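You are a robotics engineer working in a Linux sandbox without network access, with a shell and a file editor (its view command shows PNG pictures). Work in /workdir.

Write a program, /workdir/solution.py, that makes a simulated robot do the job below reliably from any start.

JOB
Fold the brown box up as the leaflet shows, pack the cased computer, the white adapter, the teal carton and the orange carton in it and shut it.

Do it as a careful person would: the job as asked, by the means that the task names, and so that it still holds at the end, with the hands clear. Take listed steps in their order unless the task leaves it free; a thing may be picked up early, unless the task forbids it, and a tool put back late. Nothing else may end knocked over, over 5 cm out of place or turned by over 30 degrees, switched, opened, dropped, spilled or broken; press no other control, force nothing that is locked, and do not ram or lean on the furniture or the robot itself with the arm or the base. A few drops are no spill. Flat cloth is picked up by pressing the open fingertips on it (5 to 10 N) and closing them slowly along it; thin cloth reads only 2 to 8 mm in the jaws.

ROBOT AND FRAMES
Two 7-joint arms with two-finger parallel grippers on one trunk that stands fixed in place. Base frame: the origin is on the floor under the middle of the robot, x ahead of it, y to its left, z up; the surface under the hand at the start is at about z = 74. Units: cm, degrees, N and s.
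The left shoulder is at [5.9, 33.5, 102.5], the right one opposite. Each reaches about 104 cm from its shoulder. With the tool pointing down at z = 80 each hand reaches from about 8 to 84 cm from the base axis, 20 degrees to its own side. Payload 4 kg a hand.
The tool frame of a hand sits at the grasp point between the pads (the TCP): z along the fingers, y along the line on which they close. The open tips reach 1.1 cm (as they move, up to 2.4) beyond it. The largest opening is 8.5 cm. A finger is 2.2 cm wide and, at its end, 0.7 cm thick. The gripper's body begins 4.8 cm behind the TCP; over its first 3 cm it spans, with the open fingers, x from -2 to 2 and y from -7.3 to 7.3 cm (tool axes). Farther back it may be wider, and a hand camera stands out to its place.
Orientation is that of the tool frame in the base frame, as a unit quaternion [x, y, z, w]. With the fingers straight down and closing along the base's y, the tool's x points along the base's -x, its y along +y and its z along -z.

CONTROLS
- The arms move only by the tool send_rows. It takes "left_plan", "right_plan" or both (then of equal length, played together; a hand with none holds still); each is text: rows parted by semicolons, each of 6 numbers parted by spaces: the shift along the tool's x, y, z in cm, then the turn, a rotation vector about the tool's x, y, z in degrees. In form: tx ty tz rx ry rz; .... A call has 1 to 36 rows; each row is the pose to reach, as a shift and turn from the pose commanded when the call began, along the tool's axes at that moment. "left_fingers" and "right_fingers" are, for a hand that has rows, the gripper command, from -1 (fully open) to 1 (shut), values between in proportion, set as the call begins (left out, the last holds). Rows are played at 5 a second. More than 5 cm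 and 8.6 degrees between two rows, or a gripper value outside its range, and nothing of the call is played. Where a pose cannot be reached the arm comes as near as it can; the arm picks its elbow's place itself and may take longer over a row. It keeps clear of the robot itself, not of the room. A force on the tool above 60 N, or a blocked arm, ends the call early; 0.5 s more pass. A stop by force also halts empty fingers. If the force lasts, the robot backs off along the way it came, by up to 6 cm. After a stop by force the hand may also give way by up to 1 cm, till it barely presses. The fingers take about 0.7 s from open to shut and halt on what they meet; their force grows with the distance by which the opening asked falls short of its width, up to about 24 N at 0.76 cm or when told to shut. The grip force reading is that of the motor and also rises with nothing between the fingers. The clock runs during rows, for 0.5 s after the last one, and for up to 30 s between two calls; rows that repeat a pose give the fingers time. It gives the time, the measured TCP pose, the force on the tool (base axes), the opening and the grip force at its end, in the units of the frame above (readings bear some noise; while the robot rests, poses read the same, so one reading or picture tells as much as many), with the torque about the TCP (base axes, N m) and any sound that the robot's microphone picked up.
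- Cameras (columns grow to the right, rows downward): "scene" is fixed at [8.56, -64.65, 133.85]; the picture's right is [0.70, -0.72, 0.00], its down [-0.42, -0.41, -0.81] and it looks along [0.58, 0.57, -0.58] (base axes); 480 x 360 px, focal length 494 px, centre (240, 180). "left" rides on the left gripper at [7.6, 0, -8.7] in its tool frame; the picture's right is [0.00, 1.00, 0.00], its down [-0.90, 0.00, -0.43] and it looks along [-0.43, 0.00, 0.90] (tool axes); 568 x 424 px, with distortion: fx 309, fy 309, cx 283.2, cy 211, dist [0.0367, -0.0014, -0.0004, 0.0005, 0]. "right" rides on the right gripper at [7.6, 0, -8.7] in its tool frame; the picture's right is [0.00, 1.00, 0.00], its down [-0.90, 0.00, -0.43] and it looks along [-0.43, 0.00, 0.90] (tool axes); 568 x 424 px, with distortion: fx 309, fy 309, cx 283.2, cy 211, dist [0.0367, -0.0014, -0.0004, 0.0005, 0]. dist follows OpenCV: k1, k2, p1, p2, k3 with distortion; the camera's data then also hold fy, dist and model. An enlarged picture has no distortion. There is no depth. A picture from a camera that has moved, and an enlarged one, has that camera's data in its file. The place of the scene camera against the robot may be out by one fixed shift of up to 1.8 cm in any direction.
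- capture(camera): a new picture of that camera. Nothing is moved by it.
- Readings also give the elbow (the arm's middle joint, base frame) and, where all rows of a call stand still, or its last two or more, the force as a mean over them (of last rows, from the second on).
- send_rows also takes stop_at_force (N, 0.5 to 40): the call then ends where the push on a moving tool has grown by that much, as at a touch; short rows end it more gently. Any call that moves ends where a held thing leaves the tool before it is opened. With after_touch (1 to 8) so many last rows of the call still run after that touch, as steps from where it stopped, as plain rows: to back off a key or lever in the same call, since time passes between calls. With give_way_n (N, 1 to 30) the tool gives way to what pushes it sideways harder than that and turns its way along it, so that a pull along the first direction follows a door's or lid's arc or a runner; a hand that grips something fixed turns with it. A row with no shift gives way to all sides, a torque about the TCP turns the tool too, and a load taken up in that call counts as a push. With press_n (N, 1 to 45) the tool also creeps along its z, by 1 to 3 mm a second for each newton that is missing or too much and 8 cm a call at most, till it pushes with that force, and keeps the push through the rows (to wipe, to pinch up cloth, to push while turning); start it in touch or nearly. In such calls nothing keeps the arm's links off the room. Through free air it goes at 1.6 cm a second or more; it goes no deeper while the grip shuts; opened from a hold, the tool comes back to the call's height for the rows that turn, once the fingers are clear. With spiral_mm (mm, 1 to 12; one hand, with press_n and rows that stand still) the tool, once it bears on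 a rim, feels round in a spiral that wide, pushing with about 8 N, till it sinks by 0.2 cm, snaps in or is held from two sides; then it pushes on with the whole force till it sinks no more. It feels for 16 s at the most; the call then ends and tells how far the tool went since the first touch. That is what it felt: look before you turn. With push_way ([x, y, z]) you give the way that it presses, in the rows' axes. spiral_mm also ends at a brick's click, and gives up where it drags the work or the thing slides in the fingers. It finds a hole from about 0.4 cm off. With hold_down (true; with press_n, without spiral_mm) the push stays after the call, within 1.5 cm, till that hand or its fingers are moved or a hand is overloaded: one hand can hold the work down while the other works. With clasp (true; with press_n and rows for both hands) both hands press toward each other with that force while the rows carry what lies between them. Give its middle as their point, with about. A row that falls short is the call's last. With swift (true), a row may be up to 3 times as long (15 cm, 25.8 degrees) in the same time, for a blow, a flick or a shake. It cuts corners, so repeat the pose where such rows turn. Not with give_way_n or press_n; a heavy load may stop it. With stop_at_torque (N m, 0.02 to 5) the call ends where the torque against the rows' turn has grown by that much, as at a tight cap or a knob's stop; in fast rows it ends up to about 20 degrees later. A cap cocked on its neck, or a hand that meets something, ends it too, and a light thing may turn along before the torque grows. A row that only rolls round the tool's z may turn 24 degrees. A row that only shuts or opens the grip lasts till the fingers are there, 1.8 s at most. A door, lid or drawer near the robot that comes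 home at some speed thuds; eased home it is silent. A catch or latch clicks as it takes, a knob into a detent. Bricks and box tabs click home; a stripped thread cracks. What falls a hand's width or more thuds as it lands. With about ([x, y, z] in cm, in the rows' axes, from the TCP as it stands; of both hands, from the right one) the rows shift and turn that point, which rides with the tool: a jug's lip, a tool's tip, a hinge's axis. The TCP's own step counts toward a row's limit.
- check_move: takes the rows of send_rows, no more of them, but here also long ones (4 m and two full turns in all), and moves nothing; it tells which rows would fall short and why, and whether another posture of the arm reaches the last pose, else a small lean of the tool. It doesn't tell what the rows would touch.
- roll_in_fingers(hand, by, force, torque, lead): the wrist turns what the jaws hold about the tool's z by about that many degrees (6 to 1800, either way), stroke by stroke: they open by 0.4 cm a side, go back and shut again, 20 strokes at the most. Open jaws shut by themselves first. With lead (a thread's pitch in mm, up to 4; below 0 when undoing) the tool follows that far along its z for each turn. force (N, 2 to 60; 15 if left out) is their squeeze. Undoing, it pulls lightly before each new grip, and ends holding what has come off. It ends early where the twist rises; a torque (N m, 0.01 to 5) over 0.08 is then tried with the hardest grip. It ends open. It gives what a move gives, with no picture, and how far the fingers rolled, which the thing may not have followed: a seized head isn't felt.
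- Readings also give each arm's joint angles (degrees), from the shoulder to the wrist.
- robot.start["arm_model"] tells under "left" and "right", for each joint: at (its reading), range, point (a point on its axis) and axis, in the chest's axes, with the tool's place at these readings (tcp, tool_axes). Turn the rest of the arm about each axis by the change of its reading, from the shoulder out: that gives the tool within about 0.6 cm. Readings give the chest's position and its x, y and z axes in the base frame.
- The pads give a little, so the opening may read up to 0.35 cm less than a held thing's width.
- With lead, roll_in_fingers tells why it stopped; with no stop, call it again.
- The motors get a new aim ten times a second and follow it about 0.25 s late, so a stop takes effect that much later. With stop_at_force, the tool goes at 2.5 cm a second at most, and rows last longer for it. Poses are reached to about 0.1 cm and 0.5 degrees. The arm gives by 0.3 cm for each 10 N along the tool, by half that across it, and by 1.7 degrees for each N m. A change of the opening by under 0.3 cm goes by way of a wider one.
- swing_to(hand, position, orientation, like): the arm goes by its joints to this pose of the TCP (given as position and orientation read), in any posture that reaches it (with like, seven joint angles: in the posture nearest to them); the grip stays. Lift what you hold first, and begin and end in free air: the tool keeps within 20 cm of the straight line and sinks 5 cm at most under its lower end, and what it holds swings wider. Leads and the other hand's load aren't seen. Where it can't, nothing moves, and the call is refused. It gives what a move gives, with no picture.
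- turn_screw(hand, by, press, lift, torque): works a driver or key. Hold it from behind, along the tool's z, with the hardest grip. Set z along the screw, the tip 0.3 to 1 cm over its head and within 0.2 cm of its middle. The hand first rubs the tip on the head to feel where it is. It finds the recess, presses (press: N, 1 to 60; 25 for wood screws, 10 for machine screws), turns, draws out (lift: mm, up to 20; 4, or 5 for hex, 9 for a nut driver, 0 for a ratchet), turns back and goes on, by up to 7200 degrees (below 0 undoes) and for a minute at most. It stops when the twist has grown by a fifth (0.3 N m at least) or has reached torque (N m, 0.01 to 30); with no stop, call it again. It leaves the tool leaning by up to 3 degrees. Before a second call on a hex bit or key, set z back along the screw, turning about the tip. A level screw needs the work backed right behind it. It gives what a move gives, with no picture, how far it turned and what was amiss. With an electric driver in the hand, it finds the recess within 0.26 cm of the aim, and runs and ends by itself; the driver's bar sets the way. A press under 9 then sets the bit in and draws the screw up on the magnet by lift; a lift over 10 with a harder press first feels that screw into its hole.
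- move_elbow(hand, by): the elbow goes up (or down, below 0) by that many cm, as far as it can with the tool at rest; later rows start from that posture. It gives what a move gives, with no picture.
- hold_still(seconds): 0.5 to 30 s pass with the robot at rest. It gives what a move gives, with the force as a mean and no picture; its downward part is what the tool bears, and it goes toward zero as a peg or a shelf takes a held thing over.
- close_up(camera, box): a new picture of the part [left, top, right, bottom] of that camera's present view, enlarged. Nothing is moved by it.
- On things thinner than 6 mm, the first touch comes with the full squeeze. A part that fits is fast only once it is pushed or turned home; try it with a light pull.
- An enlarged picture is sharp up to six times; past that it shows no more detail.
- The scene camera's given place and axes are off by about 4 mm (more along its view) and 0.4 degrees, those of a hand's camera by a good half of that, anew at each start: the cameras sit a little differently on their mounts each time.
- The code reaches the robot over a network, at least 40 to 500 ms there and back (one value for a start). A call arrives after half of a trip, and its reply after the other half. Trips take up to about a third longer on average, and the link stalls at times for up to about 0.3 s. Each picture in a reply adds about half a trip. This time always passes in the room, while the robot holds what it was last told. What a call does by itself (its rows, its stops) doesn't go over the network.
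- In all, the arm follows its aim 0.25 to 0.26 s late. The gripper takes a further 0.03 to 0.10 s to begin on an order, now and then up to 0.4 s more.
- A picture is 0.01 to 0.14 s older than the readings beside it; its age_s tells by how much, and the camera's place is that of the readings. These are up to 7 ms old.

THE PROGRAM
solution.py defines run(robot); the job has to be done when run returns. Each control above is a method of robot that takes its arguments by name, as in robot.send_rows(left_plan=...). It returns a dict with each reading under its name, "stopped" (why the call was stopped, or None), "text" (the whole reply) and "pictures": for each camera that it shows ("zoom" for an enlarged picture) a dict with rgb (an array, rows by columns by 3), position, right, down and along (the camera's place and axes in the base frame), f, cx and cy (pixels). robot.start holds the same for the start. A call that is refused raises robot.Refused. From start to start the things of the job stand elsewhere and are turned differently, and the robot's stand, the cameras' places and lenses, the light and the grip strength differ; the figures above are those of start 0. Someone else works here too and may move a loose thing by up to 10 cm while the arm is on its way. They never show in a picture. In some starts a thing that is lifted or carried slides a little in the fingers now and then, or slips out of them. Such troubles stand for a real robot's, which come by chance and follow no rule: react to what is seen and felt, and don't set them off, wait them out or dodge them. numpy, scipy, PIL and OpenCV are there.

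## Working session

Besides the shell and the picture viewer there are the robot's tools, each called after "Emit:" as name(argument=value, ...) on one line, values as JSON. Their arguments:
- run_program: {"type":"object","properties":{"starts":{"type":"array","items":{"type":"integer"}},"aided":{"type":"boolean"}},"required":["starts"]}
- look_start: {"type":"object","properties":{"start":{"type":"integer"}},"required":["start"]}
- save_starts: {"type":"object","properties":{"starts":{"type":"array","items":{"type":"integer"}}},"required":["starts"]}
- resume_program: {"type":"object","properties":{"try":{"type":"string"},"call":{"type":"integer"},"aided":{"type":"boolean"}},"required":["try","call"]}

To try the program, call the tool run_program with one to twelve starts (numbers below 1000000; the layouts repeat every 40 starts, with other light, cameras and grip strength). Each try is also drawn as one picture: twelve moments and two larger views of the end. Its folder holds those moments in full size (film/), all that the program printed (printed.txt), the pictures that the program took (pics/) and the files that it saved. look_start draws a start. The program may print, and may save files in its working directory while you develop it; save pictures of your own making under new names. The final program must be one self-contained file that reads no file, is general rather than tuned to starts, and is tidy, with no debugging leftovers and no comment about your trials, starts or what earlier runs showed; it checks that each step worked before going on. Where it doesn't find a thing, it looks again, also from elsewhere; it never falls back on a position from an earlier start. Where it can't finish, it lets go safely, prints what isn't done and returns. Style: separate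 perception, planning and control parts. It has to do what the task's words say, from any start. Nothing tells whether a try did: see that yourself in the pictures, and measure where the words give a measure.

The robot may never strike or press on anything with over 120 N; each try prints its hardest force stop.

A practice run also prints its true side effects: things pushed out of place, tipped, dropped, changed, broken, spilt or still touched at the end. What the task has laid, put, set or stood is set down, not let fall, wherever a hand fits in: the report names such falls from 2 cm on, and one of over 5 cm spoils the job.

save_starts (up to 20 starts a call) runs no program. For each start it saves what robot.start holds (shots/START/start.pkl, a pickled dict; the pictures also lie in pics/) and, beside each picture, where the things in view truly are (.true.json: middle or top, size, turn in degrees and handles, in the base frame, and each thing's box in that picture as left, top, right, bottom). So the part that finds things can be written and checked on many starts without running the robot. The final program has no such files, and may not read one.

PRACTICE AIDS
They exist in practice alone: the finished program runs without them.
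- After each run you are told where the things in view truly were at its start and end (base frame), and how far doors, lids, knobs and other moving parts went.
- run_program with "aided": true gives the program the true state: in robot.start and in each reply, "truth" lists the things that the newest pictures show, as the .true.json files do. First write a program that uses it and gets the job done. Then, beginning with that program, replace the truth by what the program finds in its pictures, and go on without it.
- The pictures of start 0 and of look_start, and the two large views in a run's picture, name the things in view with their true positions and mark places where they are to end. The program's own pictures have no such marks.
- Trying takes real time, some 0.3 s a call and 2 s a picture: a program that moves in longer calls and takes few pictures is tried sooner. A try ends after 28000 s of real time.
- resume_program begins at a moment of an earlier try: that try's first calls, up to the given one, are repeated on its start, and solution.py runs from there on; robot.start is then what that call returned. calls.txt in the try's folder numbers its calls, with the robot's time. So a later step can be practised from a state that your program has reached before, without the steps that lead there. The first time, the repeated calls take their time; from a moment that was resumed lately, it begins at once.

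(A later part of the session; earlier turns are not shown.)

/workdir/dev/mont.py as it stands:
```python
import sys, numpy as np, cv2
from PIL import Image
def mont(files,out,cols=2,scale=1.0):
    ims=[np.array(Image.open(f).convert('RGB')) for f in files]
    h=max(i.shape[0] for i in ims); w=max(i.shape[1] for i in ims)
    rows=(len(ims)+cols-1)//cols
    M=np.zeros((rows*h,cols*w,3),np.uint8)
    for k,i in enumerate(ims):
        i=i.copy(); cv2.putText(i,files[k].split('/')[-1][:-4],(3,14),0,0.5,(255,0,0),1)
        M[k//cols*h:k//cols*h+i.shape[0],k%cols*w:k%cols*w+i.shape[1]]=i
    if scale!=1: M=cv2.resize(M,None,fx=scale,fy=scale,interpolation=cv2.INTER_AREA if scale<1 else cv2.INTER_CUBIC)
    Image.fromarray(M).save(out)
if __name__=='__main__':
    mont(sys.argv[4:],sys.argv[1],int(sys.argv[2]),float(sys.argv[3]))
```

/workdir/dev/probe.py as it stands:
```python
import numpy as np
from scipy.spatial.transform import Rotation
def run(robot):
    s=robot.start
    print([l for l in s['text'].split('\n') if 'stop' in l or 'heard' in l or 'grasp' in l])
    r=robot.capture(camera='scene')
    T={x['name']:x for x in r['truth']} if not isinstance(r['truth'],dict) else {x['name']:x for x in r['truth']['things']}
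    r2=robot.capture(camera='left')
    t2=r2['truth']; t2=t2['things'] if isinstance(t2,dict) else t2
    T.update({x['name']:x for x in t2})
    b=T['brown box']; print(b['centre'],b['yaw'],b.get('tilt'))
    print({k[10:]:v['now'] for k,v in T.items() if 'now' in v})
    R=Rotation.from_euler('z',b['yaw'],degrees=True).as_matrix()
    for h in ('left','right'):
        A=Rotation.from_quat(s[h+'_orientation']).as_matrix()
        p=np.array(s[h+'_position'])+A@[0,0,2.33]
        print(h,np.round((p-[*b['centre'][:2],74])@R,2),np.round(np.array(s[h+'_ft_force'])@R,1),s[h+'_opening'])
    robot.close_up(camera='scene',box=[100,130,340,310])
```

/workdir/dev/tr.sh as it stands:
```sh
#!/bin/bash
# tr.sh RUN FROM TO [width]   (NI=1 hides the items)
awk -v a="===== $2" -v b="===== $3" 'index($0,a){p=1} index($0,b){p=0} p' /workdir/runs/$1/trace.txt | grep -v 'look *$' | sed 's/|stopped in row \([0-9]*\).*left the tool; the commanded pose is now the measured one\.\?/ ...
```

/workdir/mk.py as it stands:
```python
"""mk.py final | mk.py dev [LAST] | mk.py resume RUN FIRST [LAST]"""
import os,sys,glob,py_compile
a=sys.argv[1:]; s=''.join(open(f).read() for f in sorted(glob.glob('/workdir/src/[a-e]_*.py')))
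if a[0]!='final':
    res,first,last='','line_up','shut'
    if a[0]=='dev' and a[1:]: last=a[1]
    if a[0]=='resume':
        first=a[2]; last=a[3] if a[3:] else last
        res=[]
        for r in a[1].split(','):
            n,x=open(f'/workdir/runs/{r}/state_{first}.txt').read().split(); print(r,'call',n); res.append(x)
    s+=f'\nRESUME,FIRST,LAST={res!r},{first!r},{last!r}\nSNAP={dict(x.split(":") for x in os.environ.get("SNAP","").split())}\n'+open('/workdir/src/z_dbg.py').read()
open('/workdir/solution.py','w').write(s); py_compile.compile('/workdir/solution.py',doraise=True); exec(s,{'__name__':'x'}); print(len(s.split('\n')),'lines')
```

```bash
cd /workdir; cat dev/reg.py | head -50; cat dev/mkset.py | head -40; cat dev/audit.py | head -60; awk '$1>=222 && $1<=285' runs/076_start157/calls.txt | awk '{printf "%s:%.1f%s ", $1, $2-p, ($4=="capture"?"C":""); p=$2}'; echo; awk '$1>=222 && $1<=290' runs/076_start171/calls.txt | awk '{printf "%s:%.1f%s ", $1, $2-p, ($4=="capture"?"C":""); p=$2}'
```

```text
import sys,pickle,time,os; sys.path.insert(0,'/workdir/dev')
os.environ['OMP_NUM_THREADS']=os.environ['OPENBLAS_NUM_THREADS']='1'
from util import *
cv2.setNumThreads(1)
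exec(open('/workdir/src/a_base.py').read()+open('/workdir/src/b_see.py').read())
np.set_printoptions(precision=2,suppress=True,linewidth=200)
from multiprocessing import Pool
S=pickle.load(open('/tmp/set.pkl','rb'))
def key(s): return (s['f'].split('/')[3],s['kind'],tuple(np.round(loadjson(s['f'])/1.5)),str(s['T']))
def loadjson(f): return np.array(json.load(open(f[:-4]+'.json'))['position'])
S=list({key(s):s for s in S}.values())
def one(s):
    out=[]; c=Camera(); c.gain,c.mount=np.float32(s['cam'][0]),np.array(s['cam'][1]); v=View(loadpic(s['f']),c); T=s['T']; mat=Mat(*s['mat'])
    box=Frame(*T[4][0][:2],T[4][1]); js=[j for j in range(4) if j in T]
    if s['kind']=='pick':
        look=v.position+v.axes[:,2]*(v.position[2]-76)/-v.axes[2,2]
        js=[min(js,key=lambda j:np.hypot(*(look[:2]-T[j][0][:2])))]
    for j in js:
        it=ITEMS[j]; p,yaw,t=T[j]; tr=Frame(p[0],p[1],yaw); floor=0
        if s['kind']=='survey': xr,yr=(mat.near-3,mat.far+10),(box.origin[1]-10,mat.left+3)
        elif s['kind']=='tray': xr,yr=box.origin[0]+np.array([-9,9]),box.origin[1]+np.array([-9,9]); floor=CARD
        else: xr,yr=p[0]+np.array([-12,12]),p[1]+np.array([-12,12]); floor=CARD if p[2]-74-it.size[2]/2>0.15 else 0
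        t0=time.process_time(); f,sc=find_item(v,it,xr,yr,floor); dt=time.process_time()-t0
        inr=xr[0]<p[0]<xr[1] and yr[0]<p[1]<yr[1]
        vis=v.clear_of_fingers(v.project(tr.world(cuboid(it.size)+UP*floor))[None]).mean()*inr
        if s['kind']=='survey' and np.all(np.abs(box.local(tr.origin)[:2])<(9.6,7.4)) and s['step']=='pack': continue
        e=None if f is None else np.r_[tr.offset_to(f)[:2],wrap(f.yaw-tr.yaw,180)]
        ok=e is not None and np.hypot(*e[:2])<0.7 and abs(e[2])<5
        out.append((j,s['kind'],ok,vis,float(sc),e,s['f'][14:],t,dt))
    return out
R=[r for o in Pool(2).map(one,S,8) for r in o]; pickle.dump(R,open('/tmp/reg.pkl','wb'))
for kind in ('survey','pick','tray'):
    for j in range(4):
        A=[r for r in R if r[0]==j and r[1]==kind]; ok=[r[4] for r in A if r[2]]
        miss=[r for r in A if not r[2] and r[3]>0.8 and r[7]<5]; fp=sorted([r for r in A if not r[2] and r[4]>0.1],key=lambda r:-r[4])
        print(kind,j,'ok',len(ok),np.percentile(ok,[0,5,50]) if ok else '','miss',len(miss),[m[6].replace('/pics/',':')[:-4] for m in miss[:3]],'FP',[(round(r[4],2),r[6].replace('/pics/',':')[:-4]) for r in fp[:3]],f'{np.mean([r[8] for r in A]):.2f}s')
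"""collect (picture, camera state, truth) of the packing step of all aided runs -> /tmp/set.pkl"""
import glob,re,pickle,base64,os,sys
sys.path.insert(0,'/workdir/dev')
S=[]
NAMES={'comp':0,'adap':1,'teal':2,'oran':3,'box':4}
for r in sorted(glob.glob('/workdir/runs/*')):
    if not os.path.exists(r+'/state_pack.txt') or not os.path.exists(r+'/state_fold_sides.txt'): continue
    d=pickle.loads(base64.b64decode(open(r+'/state_pack.txt').read().split()[1]))
    caps=[int(l.split()[0]) for l in open(r+'/calls.txt') if 'capture' in l]
    fs=[f for f in sorted(glob.glob(r+'/pics/*.png'),key=lambda f:int(f.split('/')[-1].split('_')[0])) if '/000_' not in f]
    if len(fs)!=len(caps): print('skip',r,len(fs),len(caps)); continue
    T={}; hist={}; n=0; where={}; step=''; ctx=''
    for l in open(r+'/trace.txt'):
        if l.startswith('====='): step=l.split()[1]
        m=re.match(r'(\d+) t\d+ (\S+)',l)
        if m: n=int(m.group(1)); ctx=m.group(2); where[n]=(step,ctx)
        for k,xyz,yaw,t in re.findall(r'(comp|adap|teal|oran|box)\[([^\]]*)\](-?\d+)t(\S+)',l):
            T[NAMES[k]]=([float(v) for v in xyz.split(',')],float(yaw),0 if t=='None' else float(t))
        hist[n]=dict(T)
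    c=0
    for call,f in zip(caps,fs):
        k=max(x for x in hist if x<=call); w=where[max(x for x in where if x<=call)] if call>=min(where) else ('','')
        kind='survey' if 'survey' in w[1] else 'pick' if 'pick' in w[1] else 'tray' if w[0]=='pack' else None
        if kind: S.append(dict(f=f,call=call,kind=kind,step=w[0],T=hist[k],cam=d['cam'][f.split('_')[-1][:-4]],mat=d['mat'])); c+=1
    print(r.split('/')[-1],c,end='; ')
pickle.dump(S,open('/tmp/set.pkl','wb')); print(len(S))
"""Runs the steps on a perfect fake rig and reports reach and hand gaps at extreme box places."""
import glob,inspect,sys,collections
s=''.join(open(f).read() for f in sorted(glob.glob('/workdir/src/[a-e]_*.py'))); exec(s)
W=collections.defaultdict(lambda:[0,99,99])
def where():
    st=[f.function for f in inspect.stack(0)][::-1]
    st=[x for x in st if x in Job.__dict__ or x in('catch','fold_over')]
    return '.'.join(st[-2:])
class Fake(Rig):
    def __init__(s):
        s.aim={'left':PARKED,'right':ROOM.pose((50,-30,25),hand_axes(180,25,0))}; s.holding=set(); s.op=dict(left=0,right=0); s.job=None
    def pose(s,h): return s.aim[h]
    def force(s,h): return np.array([0,0,-30. if 'swing_back' in where() and s.aim[h][0][2]>TABLE+15.3 else 30.])
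    def opening(s,h): return s.op[h]
    def unwind(s,h): pass
    def look(s,h): return None
    def grip(s,h,o): s.op[h]=1.0 if o==0.3 else max(o,0.3); return s.op[h]
    def play(s,paths,openings=None,step=4.5,touch=None,carrying=False):
        s.op.update(openings or {}); w=where()
        for row in s.rows(paths,min(step*3,2)):
            s.aim.update(row)
            for h in row:
                k=W[w,h]; k[0]=max(k[0],np.linalg.norm(row[h][0]+row[h][1]@WRIST-SHOULDER[h]))
                k[1]=min(k[1],gap_between(*[hand_balls(s.aim[g],s.op[g]) for g in HANDS]))
                k[2]=min(k[2],gap_to_leaflet(hand_balls(s.aim[h],s.op[h]),s.job.mat))
        return True
go0=Flap.go
def go(s,*a,**k): go0(s,*a,**k); return s.outward*25+UP*3
Flap.go=go
card_share=lambda *a:0.0
fit_box=lambda v,b,*a,**k:b
follow_box=lambda v,b,*a,**k:b
res=collections.defaultdict(list)
Job.survey=lambda s,i:[]
Job.check_tray=lambda s,i:(s.park('right'),s.measure(2,opening=OPEN),[])[2]
lid0=Job.lid_is_down
Job.lid_is_down=lambda s:lid0(s) or True
for near in (39,44,49,54.3):
  mat=Mat(near,near+36,-50,33) if Mat._fields[2]=='right' else Mat(near,near+36,33,-50)
  for y,dx,dyaw in ((-30.2,1.2,2.5),(-30.2,1.2,-2.5),(-19,-1.2,0),(-25,0,0)):
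    W.clear(); j=Job.__new__(Job); j.rig=Fake(); j.rig.job=j; j.mat=mat; j.box=Frame(working_distance(mat)+dx,y,180+dyaw); j.shape=FLAT; j.places={}; j.pin=None
    for st in ('fold_sides','fold_ears','raise_front','lock_front','fold_back','fold_wings','raise_lid','pack','shut'):
        try:
            lid_place=lambda m,p:Frame(working_distance(m)+dx,min(-5,y+12),180+dyaw); folding_place=lambda m,p:Frame(working_distance(m),y,180)
            getattr(j,st)()
        except Trouble as e: print(near,y,st,e)
    for k,v in W.items():
        if v[0]>70.52 or v[1]<0.2 or v[2]<0: res[k].append(f"{near:.0f}/{y:.0f}:"+(f"R{v[0]:.1f}" if v[0]>70.52 else '')+(f"G{v[1]:.1f}" if v[1]<0.2 else '')+(f"L{v[2]:.1f}" if v[2]<0 else ''))
for k,v in res.items(): print(k,' '.join(v)[:330])
222:470.1 223:1.8 224:2.0 225:1.1 226:1.2 227:1.2 228:1.1 229:1.2 230:1.6 231:1.8 232:1.7 233:0.1C 234:3.1 235:0.8 236:1.3 237:1.8 238:1.6 239:1.1 240:2.8 241:1.0 242:2.4 243:3.4 244:6.7 245:1.4 246:3.4 247:0.1C 248:2.9 249:0.8 250:1.3 251:1.8 252:1.2 253:1.6 254:1.1 255:1.0 256:0.9 257:1.4 258:1.8 259:1.2 260:1.1 261:1.6 262:1.2 263:1.2 264:2.7 265:1.0 266:2.4 267:3.4 268:6.8 269:1.5 270:3.4 271:0.0C 272:4.7 273:1.2 274:1.8 275:1.7 276:1.3 277:1.8 278:1.9 279:1.2 280:1.2 281:1.1 282:1.2 283:7.1 284:5.8 285:2.2 
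222:503.9 223:1.3 224:1.5 225:2.2 226:2.0 227:2.1 228:0.2C 229:3.4 230:1.1 231:1.7 232:1.9 233:1.4 234:1.7 235:1.4 236:2.9 237:1.1 238:1.6 239:1.9 240:1.4 241:1.7 242:1.4 243:2.9 244:1.2 245:2.5 246:3.6 247:6.9 248:1.6 249:3.5 250:0.2C 251:3.3 252:1.0 253:1.5 254:2.0 255:1.3 256:1.8 257:1.3 258:3.0 259:1.1 260:2.6 261:3.5 262:7.0 263:1.5 264:3.6 265:0.3C 266:1.7 267:0.3C 268:1.8 269:0.2C 270:4.8 271:1.3 272:2.0 273:1.9 274:1.6 275:2.0 276:2.1 277:1.4 278:1.3 279:1.4 280:5.4 281:5.9 282:2.4 283:2.6 284:1.1 285:1.8 286:1.9 287:2.9 288:2.7 289:1.9 290:0.2C 
```

```bash
cd /workdir; NI=1 dev/tr.sh 068_start97 fold_wings raise_lid 140; for r in runs/06[3678]_*; do echo -n "$(basename $r|cut -c10-): "; NI=1 dev/tr.sh $(basename $r) fold_wings raise_lid 300 | grep -o " [LR]W1[0-9][0-9]" | tr -d '\n'; echo -n " | "; grep -o " [LR]W[0-9]*" $r/trace.txt | grep RW | tail -1 | tr -d '\n';  grep -o " [LR]W[0-9]*" $r/trace.txt | grep LW | tail -1; done
```

```text
===== fold_wings [  30   64  -20   66  -17   31 -112] [ -8  38 -11  94   9  49  -6]
276 fold_wings.measure.view_box lhold24 R [4.6 17.1 17.7] F[0 0 0] o0.00 
    fit_box 54.51 -8.86 180.41 moved -0.17 0.13 0.43 n 99/160 ERR -0.09 0.14 0.41
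278 fold_wings lhold24 R [-11.4 21.9 7.8] F[0 0 0] o8.49 
279 fold_wings.fold_over lhold24 R [-8.8 19.6 6.0 ] F[0 0 0] o8.49 
280 fold_over.catch.approach lhold24 R [-9.0 19.4 0.2] F[0 0 0] o8.49 
281 fold_wings.fold_over.catch lhold24 R [-8.6 19.4 -0.9] F[-1 0 3] o8.50 
282 fold_wings.fold_over.catch lhold25 R [-7.8 19.6 -0.7] F[-15 1 -1] o8.50 LW5
283 fold_wings.fold_over.catch lhold25 R [-7.1 19.6 1.1] F[-10 1 0] o8.50 LW37
284 fold_wings.fold_over lhold25 R [-8.6 19.5 0.9] F[0 -1 1] o8.48 LW13
285 fold_wings.fold_over lhold26 R [-6.4 19.4 1.2] F[-7 -1 2] o8.50 LW58
286 fold_wings.fold_over lhold24 R [-2.4 22.0 -0.1] F[-1 -1 4] o8.50 LW160
287 fold_wings.fold_over lhold24 R [-2.4 22.0 -0.1] F[-1 -1 4] o8.50 LW163
288 fold_wings.fold_over lhold24 R [-6.0 22.2 7.1] F[0 0 0] o8.45 LW96
289 fold_wings.measure.view_box lhold25 R [4.4 17.0 17.7] F[0 0 0] o0.01 
    fit_box 54.41 -8.81 180.95 moved -0.10 0.04 0.54 n 58/120 ERR -0.29 0.39 1.95
    card_share 0.00
291 fold_wings lhold25 R [11.7 21.9 7.8] F[0 -1 0] o8.50 
292 fold_wings.fold_over lhold25 R [9.2 19.4 5.9] F[0 0 0] o8.50 
293 fold_over.catch.approach lhold25 R [9.2 19.6 0.1] F[0 0 0] o8.50 
294 fold_wings.fold_over.catch lhold25 R [8.5 19.4 -0.8] F[0 0 0] o8.50 
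295 fold_wings.fold_over.catch lhold24 R [8.5 19.4 -0.9] F[2 0 3] o8.50 
296 fold_wings.fold_over.catch lhold23 R [8.1 19.5 -1.0 ] F[15 3 6] o8.50 box[54.9,-9.1,75.8]180t11
297 fold_wings.fold_over.catch lhold23 R [7.9 19.4 -1.0 ] F[16 2 7] o8.50 
298 fold_wings.fold_over.catch lhold23 R [7.1 19.5 0.9] F[11 3 1] o8.50 RW35
299 fold_wings.fold_over lhold23 R [8.8 19.3 1.2] F[0 0 -1] o8.50 RW12
300 fold_wings.fold_over lhold23 R [6.5 19.3 1.2] F[10 0 5] o8.50 RW52
301 fold_wings.fold_over lhold22 R [2.2 22.0 -0.0 ] F[1 -1 4] o8.50 RW162
302 fold_wings.fold_over lhold22 R [2.2 22.1 -0.1] F[1 -1 4] o8.50 
303 fold_wings.fold_over lhold23 R [5.9 22.4 7.6] F[0 0 0] o8.50 RW96
304 fold_wings.measure.view_box lhold23 R [4.1 16.9 17.9] F[0 0 0] o0.03 
    fit_box NONE
306 fold_wings.measure.view_box lhold22 R [8.1 19.8 17.8] F[1 0 0] o0.03 
    fit_box NONE
308 fold_wings.measure.view_box lhold22 R [0.9 17.7 17.9] F[0 0 0] o0.03 
    fit_box NONE
    card_share 0.00
40:  LW158 LW160 RW160 |  RW92 LW94
42:  LW159 LW162 RW166 |  RW89 LW95
43:  LW157 LW159 RW167 RW100 |  RW89 LW94
55:  | 58:  LW162 LW164 RW162 |  RW89 LW97
59:  LW159 LW162 RW163 |  RW89 LW96
71:  | 74:  LW158 LW161 RW161 |  RW89 LW95
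76:  | 77:  LW158 LW160 RW162 |  RW89 LW94
103:  LW154 LW157 RW165 |  RW89 LW93
111:  LW158 LW161 RW161 |  RW90 LW95
116:  | 81:  LW162 LW165 RW164 |  RW90 LW97
84:  LW158 LW161 RW161 |  RW89 LW95
85:  LW159 LW161 RW158 |  RW89 LW95
86:  LW156 LW158 RW172 RW102 |  RW89 LW93
87:  LW158 LW160 RW159 |  RW89 LW95
88:  LW152 LW155 RW163 |  RW89 LW92
95:  LW169 LW171 LW101 RW172 RW102 |  RW89 LW101
116:  LW156 LW159 RW163 |  RW89 LW94
87:  LW158 LW162 RW164 |  RW89 LW96
89:  LW166 RW170 RW101 |  RW90 LW99
100:  LW160 LW163 RW157 |  RW90 LW97
101:  LW160 LW162 RW160 |  RW89 LW96
104:  LW157 LW160 RW166 |  RW89 LW94
105:  LW160 LW162 RW160 |  RW90 LW96
90:  LW161 LW163 RW163 |  RW90 LW96
91:  LW162 LW165 RW161 |  RW90 LW98
92:  LW156 LW158 RW165 |  RW89 LW93
94:  LW159 RW163 |  RW90 LW95
96:  LW150 LW152 RW164 |  RW90 LW90
97:  LW160 LW163 RW162 |  RW89 LW96
```

```bash
cd /workdir; sed -i "s/r2=robot.capture(camera='left')/r2=robot.capture(camera='right')/" dev/probe.py; cp dev/probe.py solution.py; P=runs/076_start157/pics; python3 dev/mont.py /tmp/m.png 3 0.9 $P/274_right.png $P/289_right.png $P/315_right.png runs/076_start171/pics/$(ls runs/076_start171/pics | grep right.png | sed -n '17p') runs/076_start171/pics/$(ls runs/076_start171/pics | grep right.png | sed -n '18p') runs/076_start171/pics/$(ls runs/076_start171/pics | grep right.png | sed -n '19p')
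```

```text
(no output)
```

View /tmp/m.png

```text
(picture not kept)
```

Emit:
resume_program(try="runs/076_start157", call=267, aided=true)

```text
start 157: the program ran to its end; ended at 548 s after 3 calls; force stops 0; side effects: kit box lid is still touched; kit box right dust is still touched; picture: runs/078_start157/film.png
truly, at the start (base frame, cm): brown box middle [51.6, -9.7, 74.1], turned -171.0 degrees; cased computer middle [78.1, 21.1, 75.3], turned 63.0 degrees; brown box inside top [51.6, -9.9, 74.3], turned -171.0 degrees; white adapter middle [51.3, 16.6, 75.2], turned -11.0 degrees; teal carton middle [66.3, 30.5, 75.2], turned -51.0 degrees; orange carton middle [43.3, 18.5, 75.1], turned -65.0 degrees; brown box right side middle [40.0, -11.4, 74.1], turned to 0.0 degrees (shut 90.0, open 0.0); brown box right back ear middle [41.4, -20.7, 74.1], turned to 0.0 degrees (shut 90.0, open 0.0); brown box back wall middle [53.0, -19.1, 74.1], turned to -0.0 degrees (shut 90.0, open 0.0); brown box right front ear middle [38.6, -1.9, 74.1], turned to 0.0 degrees (shut 90.0, open 0.0); brown box front wall middle [50.2, -0.3, 74.1], turned to -0.0 degrees (shut 90.0, open 0.0); brown box wall top middle [49.9, 2.0, 74.1], turned to -0.0 degrees (shut 90.0, open 0.0); brown box inner wall middle [49.5, 4.4, 74.1], turned to 0.0 degrees (shut 90.0, open 0.0); brown box right lid wing middle [43.8, -29.8, 74.1], turned to 0.0 degrees (shut 90.0, open 0.0); brown box lid middle [54.3, -27.9, 74.1], turned to 0.0 degrees (shut 90.0, open 0.0); brown box left side middle [63.2, -8.0, 74.1], turned to 0.0 degrees (shut 90.0, open 0.0)
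truly, at the end (base frame, cm): brown box middle [53.6, -7.3, 76.1], turned -174.0 degrees; cased computer middle [78.1, 21.1, 75.3], turned 63.0 degrees; brown box inside top [53.7, -7.5, 76.2], turned -174.0 degrees; white adapter middle [51.3, 16.6, 75.2], turned -11.0 degrees; teal carton middle [66.3, 30.5, 75.2], turned -51.0 degrees; orange carton middle [43.3, 18.5, 75.1], turned -65.0 degrees; brown box back wall middle [54.6, -16.5, 74.3], turned to 8.0 degrees (shut 90.0, open 0.0); brown box right lid wing middle [47.6, -26.6, 75.2], turned to 136.0 degrees (shut 90.0, open 0.0); brown box lid middle [55.6, -25.4, 74.1], turned to 4.9 degrees (shut 90.0, open 0.0); brown box lid flap middle [56.4, -33.3, 75.4], turned to 51.2 degrees (shut 90.0, open 0.0); brown box right back ear middle [47.1, -15.7, 76.5], turned to 82.6 degrees (shut 90.0, open 0.0); brown box left back ear middle [61.8, -14.0, 76.6], turned to 84.6 degrees (shut 90.0, open 0.0); brown box left lid wing middle [64.5, -24.7, 75.7], turned to 97.8 degrees (shut 90.0, open 0.0); brown box right side middle [44.0, -8.8, 78.1], turned to 88.9 degrees (shut 90.0, open 0.0); brown box left side middle [63.3, -6.7, 78.1], turned to 88.4 degrees (shut 90.0, open 0.0); brown box inner wall middle [53.0, -1.3, 79.8], turned to 98.3 degrees (shut 90.0, open 0.0)
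truly, parts that move: brown box right side turns from 90 (shut) to 0 (open) degrees: 0 at the start, 0 to 128.1 on the way, 88.9 at the end; brown box right back ear turns from 90 (shut) to 0 (open) degrees: 0 at the start, 0 to 147.6 on the way, 82.6 at the end; brown box back wall turns from 90 (shut) to 0 (open) degrees: -0 at the start, -0.8 to 83.7 on the way, 8 at the end; brown box right front ear turns from 90 (shut) to 0 (open) degrees: 0 at the start, 0 to 152.5 on the way, 89.5 at the end; brown box front wall turns from 90 (shut) to 0 (open) degrees: -0 at the start, -0 to 91.8 on the way, 89.3 at the end; brown box wall top turns from 90 (shut) to 0 (open) degrees: -0 at the start, -0.2 to 98.6 on the way, 80.5 at the end; brown box inner wall turns from 90 (shut) to 0 (open) degrees: 0 at the start, 0 to 108.4 on the way, 98.3 at the end; brown box right lid wing turns from 90 (shut) to 0 (open) degrees: 0 at the start, 0 to 136 on the way, 136 at the end
['left_grasp_force: 18.0', 'right_grasp_force: 0.6']
[53.6, -7.3, 76.1] -174.0 13
{'back wall': 8.0, 'right lid wing': 135.8, 'lid': 4.9, 'lid flap': 51.2, 'right back ear': 82.6, 'left back ear': 84.6, 'left lid wing': 97.8, 'right side': 88.9, 'left side': 88.4, 'inner wall': 98.3}
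left [ 0.06 14.59  0.88] [-6.2  8.4 20.7] 0.01
right [ 3.99 21.43  0.14] [4.1 1.1 9. ] 8.58
```

```bash
cd /workdir; python3 mk.py final >/dev/null; python3 - <<'EOF'
import glob,re,numpy as np
out={'fold_wings':[], 'fold_sides':[]}; sh=[]
for r in sorted(glob.glob('runs/06[0-8]_*/trace.txt')):
    L=open(r).read().split('\n')
    for i,l in enumerate(L):
        for st in out:
            m=re.search(r' ([LR][WS])(1[2-9]\d)',l)
            if f'{st}.fold_over' in l and m and not re.search(r' [LR][WS]1[2-9]\d',L[i-1]):
                F=np.array(re.search(r'F\[([^\]]*)\]',l).group(1).split(),float); out[st].append((round(float(np.linalg.norm(F)),1),m.group(1),int(m.group(2))))
        if 'tuck_lid.approach R' in l:
            for k in L[i+1:i+3]:
                if 'tuck_lid R' in k: sh.append(re.search(r'F\[([^\]]*)\]',k).group(1))
for st,v in out.items(): print(st,len(v),sorted(v)[:4],sorted(v)[len(v)//2],sorted(v)[-10:])
print(sh)
EOF
python3 dev/mkset.py | tail -c 100; (time python3 dev/reg.py) > /tmp/reg_before.txt 2>&1 &
sleep 1; NI=1 dev/tr.sh 068_start97 shut zzz 130 | sed -n '14,40p'
```

```text
fold_wings 74 [(4.1, 'LW', 166), (4.2, 'LW', 156), (4.2, 'LW', 160), (4.2, 'LW', 160)] (5.4, 'LW', 150) [(5.9, 'RW', 163), (5.9, 'RW', 163), (5.9, 'RW', 164), (5.9, 'RW', 165), (5.9, 'RW', 165), (6.2, 'RW', 162), (6.4, 'RW', 161), (6.5, 'RW', 172), (6.8, 'RW', 167), (8.1, 'RW', 172)]
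fold_sides 88 [(3.7, 'LS', 131), (4.2, 'LS', 133), (4.2, 'LS', 133), (4.4, 'LS', 134)] (5.5, 'LS', 129) [(7.5, 'RS', 135), (7.5, 'RS', 136), (7.5, 'RS', 136), (7.8, 'RS', 135), (8.1, 'RS', 136), (8.1, 'RS', 137), (8.3, 'RS', 136), (8.7, 'RS', 136), (9.0, 'RS', 136), (10.2, 'RS', 138)]
['0 0 1', '0 0 2', '0 1 0', '0 0 1', '0 1 1', '0 1 2', '0 2 2', '-2 2 2', '0 1 1', '-1 0 1', '0 1 1', '1 1 1', '0 0 1', '1 2 1', '0 2 1', '1 2 1', '0 1 1', '0 2 1', '0 1 1', '1 1 1', '0 2 1', '1 1 2', '1 0 2', '0 2 1', '1 2 1', '0 2 1', '1 2 1', '0 1 1', '0 1 1', '0 2 1', '0 2 1', '1 1 1', '0 1 1', '0 1 1', '1 1 2', '0 1 1', '0 2 1', '0 2 1', '1 2 1', '0 1 1', '0 2 1', '0 1 1', '1 2 1', '0 1 1']
68_start90 32; 068_start91 30; 068_start92 35; 068_start94 42; 068_start96 29; 068_start97 27; 1604
463 shut R [15.9 27.1 17.8] F[0 1 0] o0.00 
464 approach L [0.2 -9.8 5.9] F[0 0 0] o0.03 
465  L [-0.0 -9.3 2.9] F[0 0 0] o0.03 
466  L [0.0 -8.2 3.0 ] F[0 0 0] o0.03 
467 approach R [0.1 21.8 5.6] F[0 0 0] o8.50 LID8
468  R [-0.2 3.6 4.6] F[0 1 1] o8.50 box[54.3,-5.8]-180t0 LID62 BW91 LBE90 RBE90
469 approach L [-0.0 -8.2 9.9] F[0 0 0] o0.03 
470  L [-0.1 -7.6 8.3] F[-1 -2 1] o0.03 R [-0.1 3.2 4.2] F[0 0 0] o8.50 LF62 LID67
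471  L [0.1 -7.2 7.7] F[-1 -2 1] o0.03 R [0.1 3.3 4.4] F[0 2 0] o8.50 LF69 LID74 BW84
472  L [-0.0 -6.7 7.5] F[1 -4 2] o0.03 R [-0.0 3.4 4.4] F[1 3 0] o8.50 LF81
473  L [-0.0 -6.3 7.3] F[1 -7 3] o0.03 R [-0.1 3.4 4.4] F[-1 5 0] o8.50 LF93
474  L [-0.1 -6.3 7.4] F[1 -7 3] o0.03 R [-0.1 3.4 4.4] F[-1 6 1] o8.50 
475  L [0.0 -6.5 6.5] F[0 -7 3] o0.03 R [-0.0 3.2 4.1] F[0 8 1] o8.50 LF98 LID76
476  L [0.0 -6.5 5.5] F[1 -9 2] o0.03 R [0.1 3.1 3.7] F[0 9 0] o8.50 LF108 LID80
477  L [-0.1 -6.7 4.8] F[1 -9 2] o0.03 R [-0.0 3.2 3.5] F[1 9 1] o8.50 LF106 LID82
478  R [-0.1 3.1 3.6] F[1 11 5] o8.50 
479  L [0.2 -10.2 7.8] F[0 0 0] o0.03 box[54.3,-5.5]-180t0 BW89 LF93
480  L [-0.2 -19.8 15.9] F[0 0 1] o0.03 
481  R [0.2 2.9 2.7] F[0 0 3] o8.50 LID92 LF87
482  R [0.2 3.0 2.4] F[1 -1 3] o8.50 LID95 LF84
483  R [0.1 22.5 4.6] F[0 0 0] o8.50 
484 shut.lid_is_down R [-0.1 13.8 17.2] F[0 0 0] o8.50 
    fit_box 54.12 -5.16 180.43 moved -0.20 0.95 0.14 n 98/192 ERR -0.18 0.34 0.43
    card_share 0.00
    card_share 0.95
486 let_go.release.grip R [-0.2 14.8 17.2] F[0 0 0] o8.50 
487 let_go.release.grip L [-0.4 -18.8 15.9] F[0 0 0] o1.48 
```

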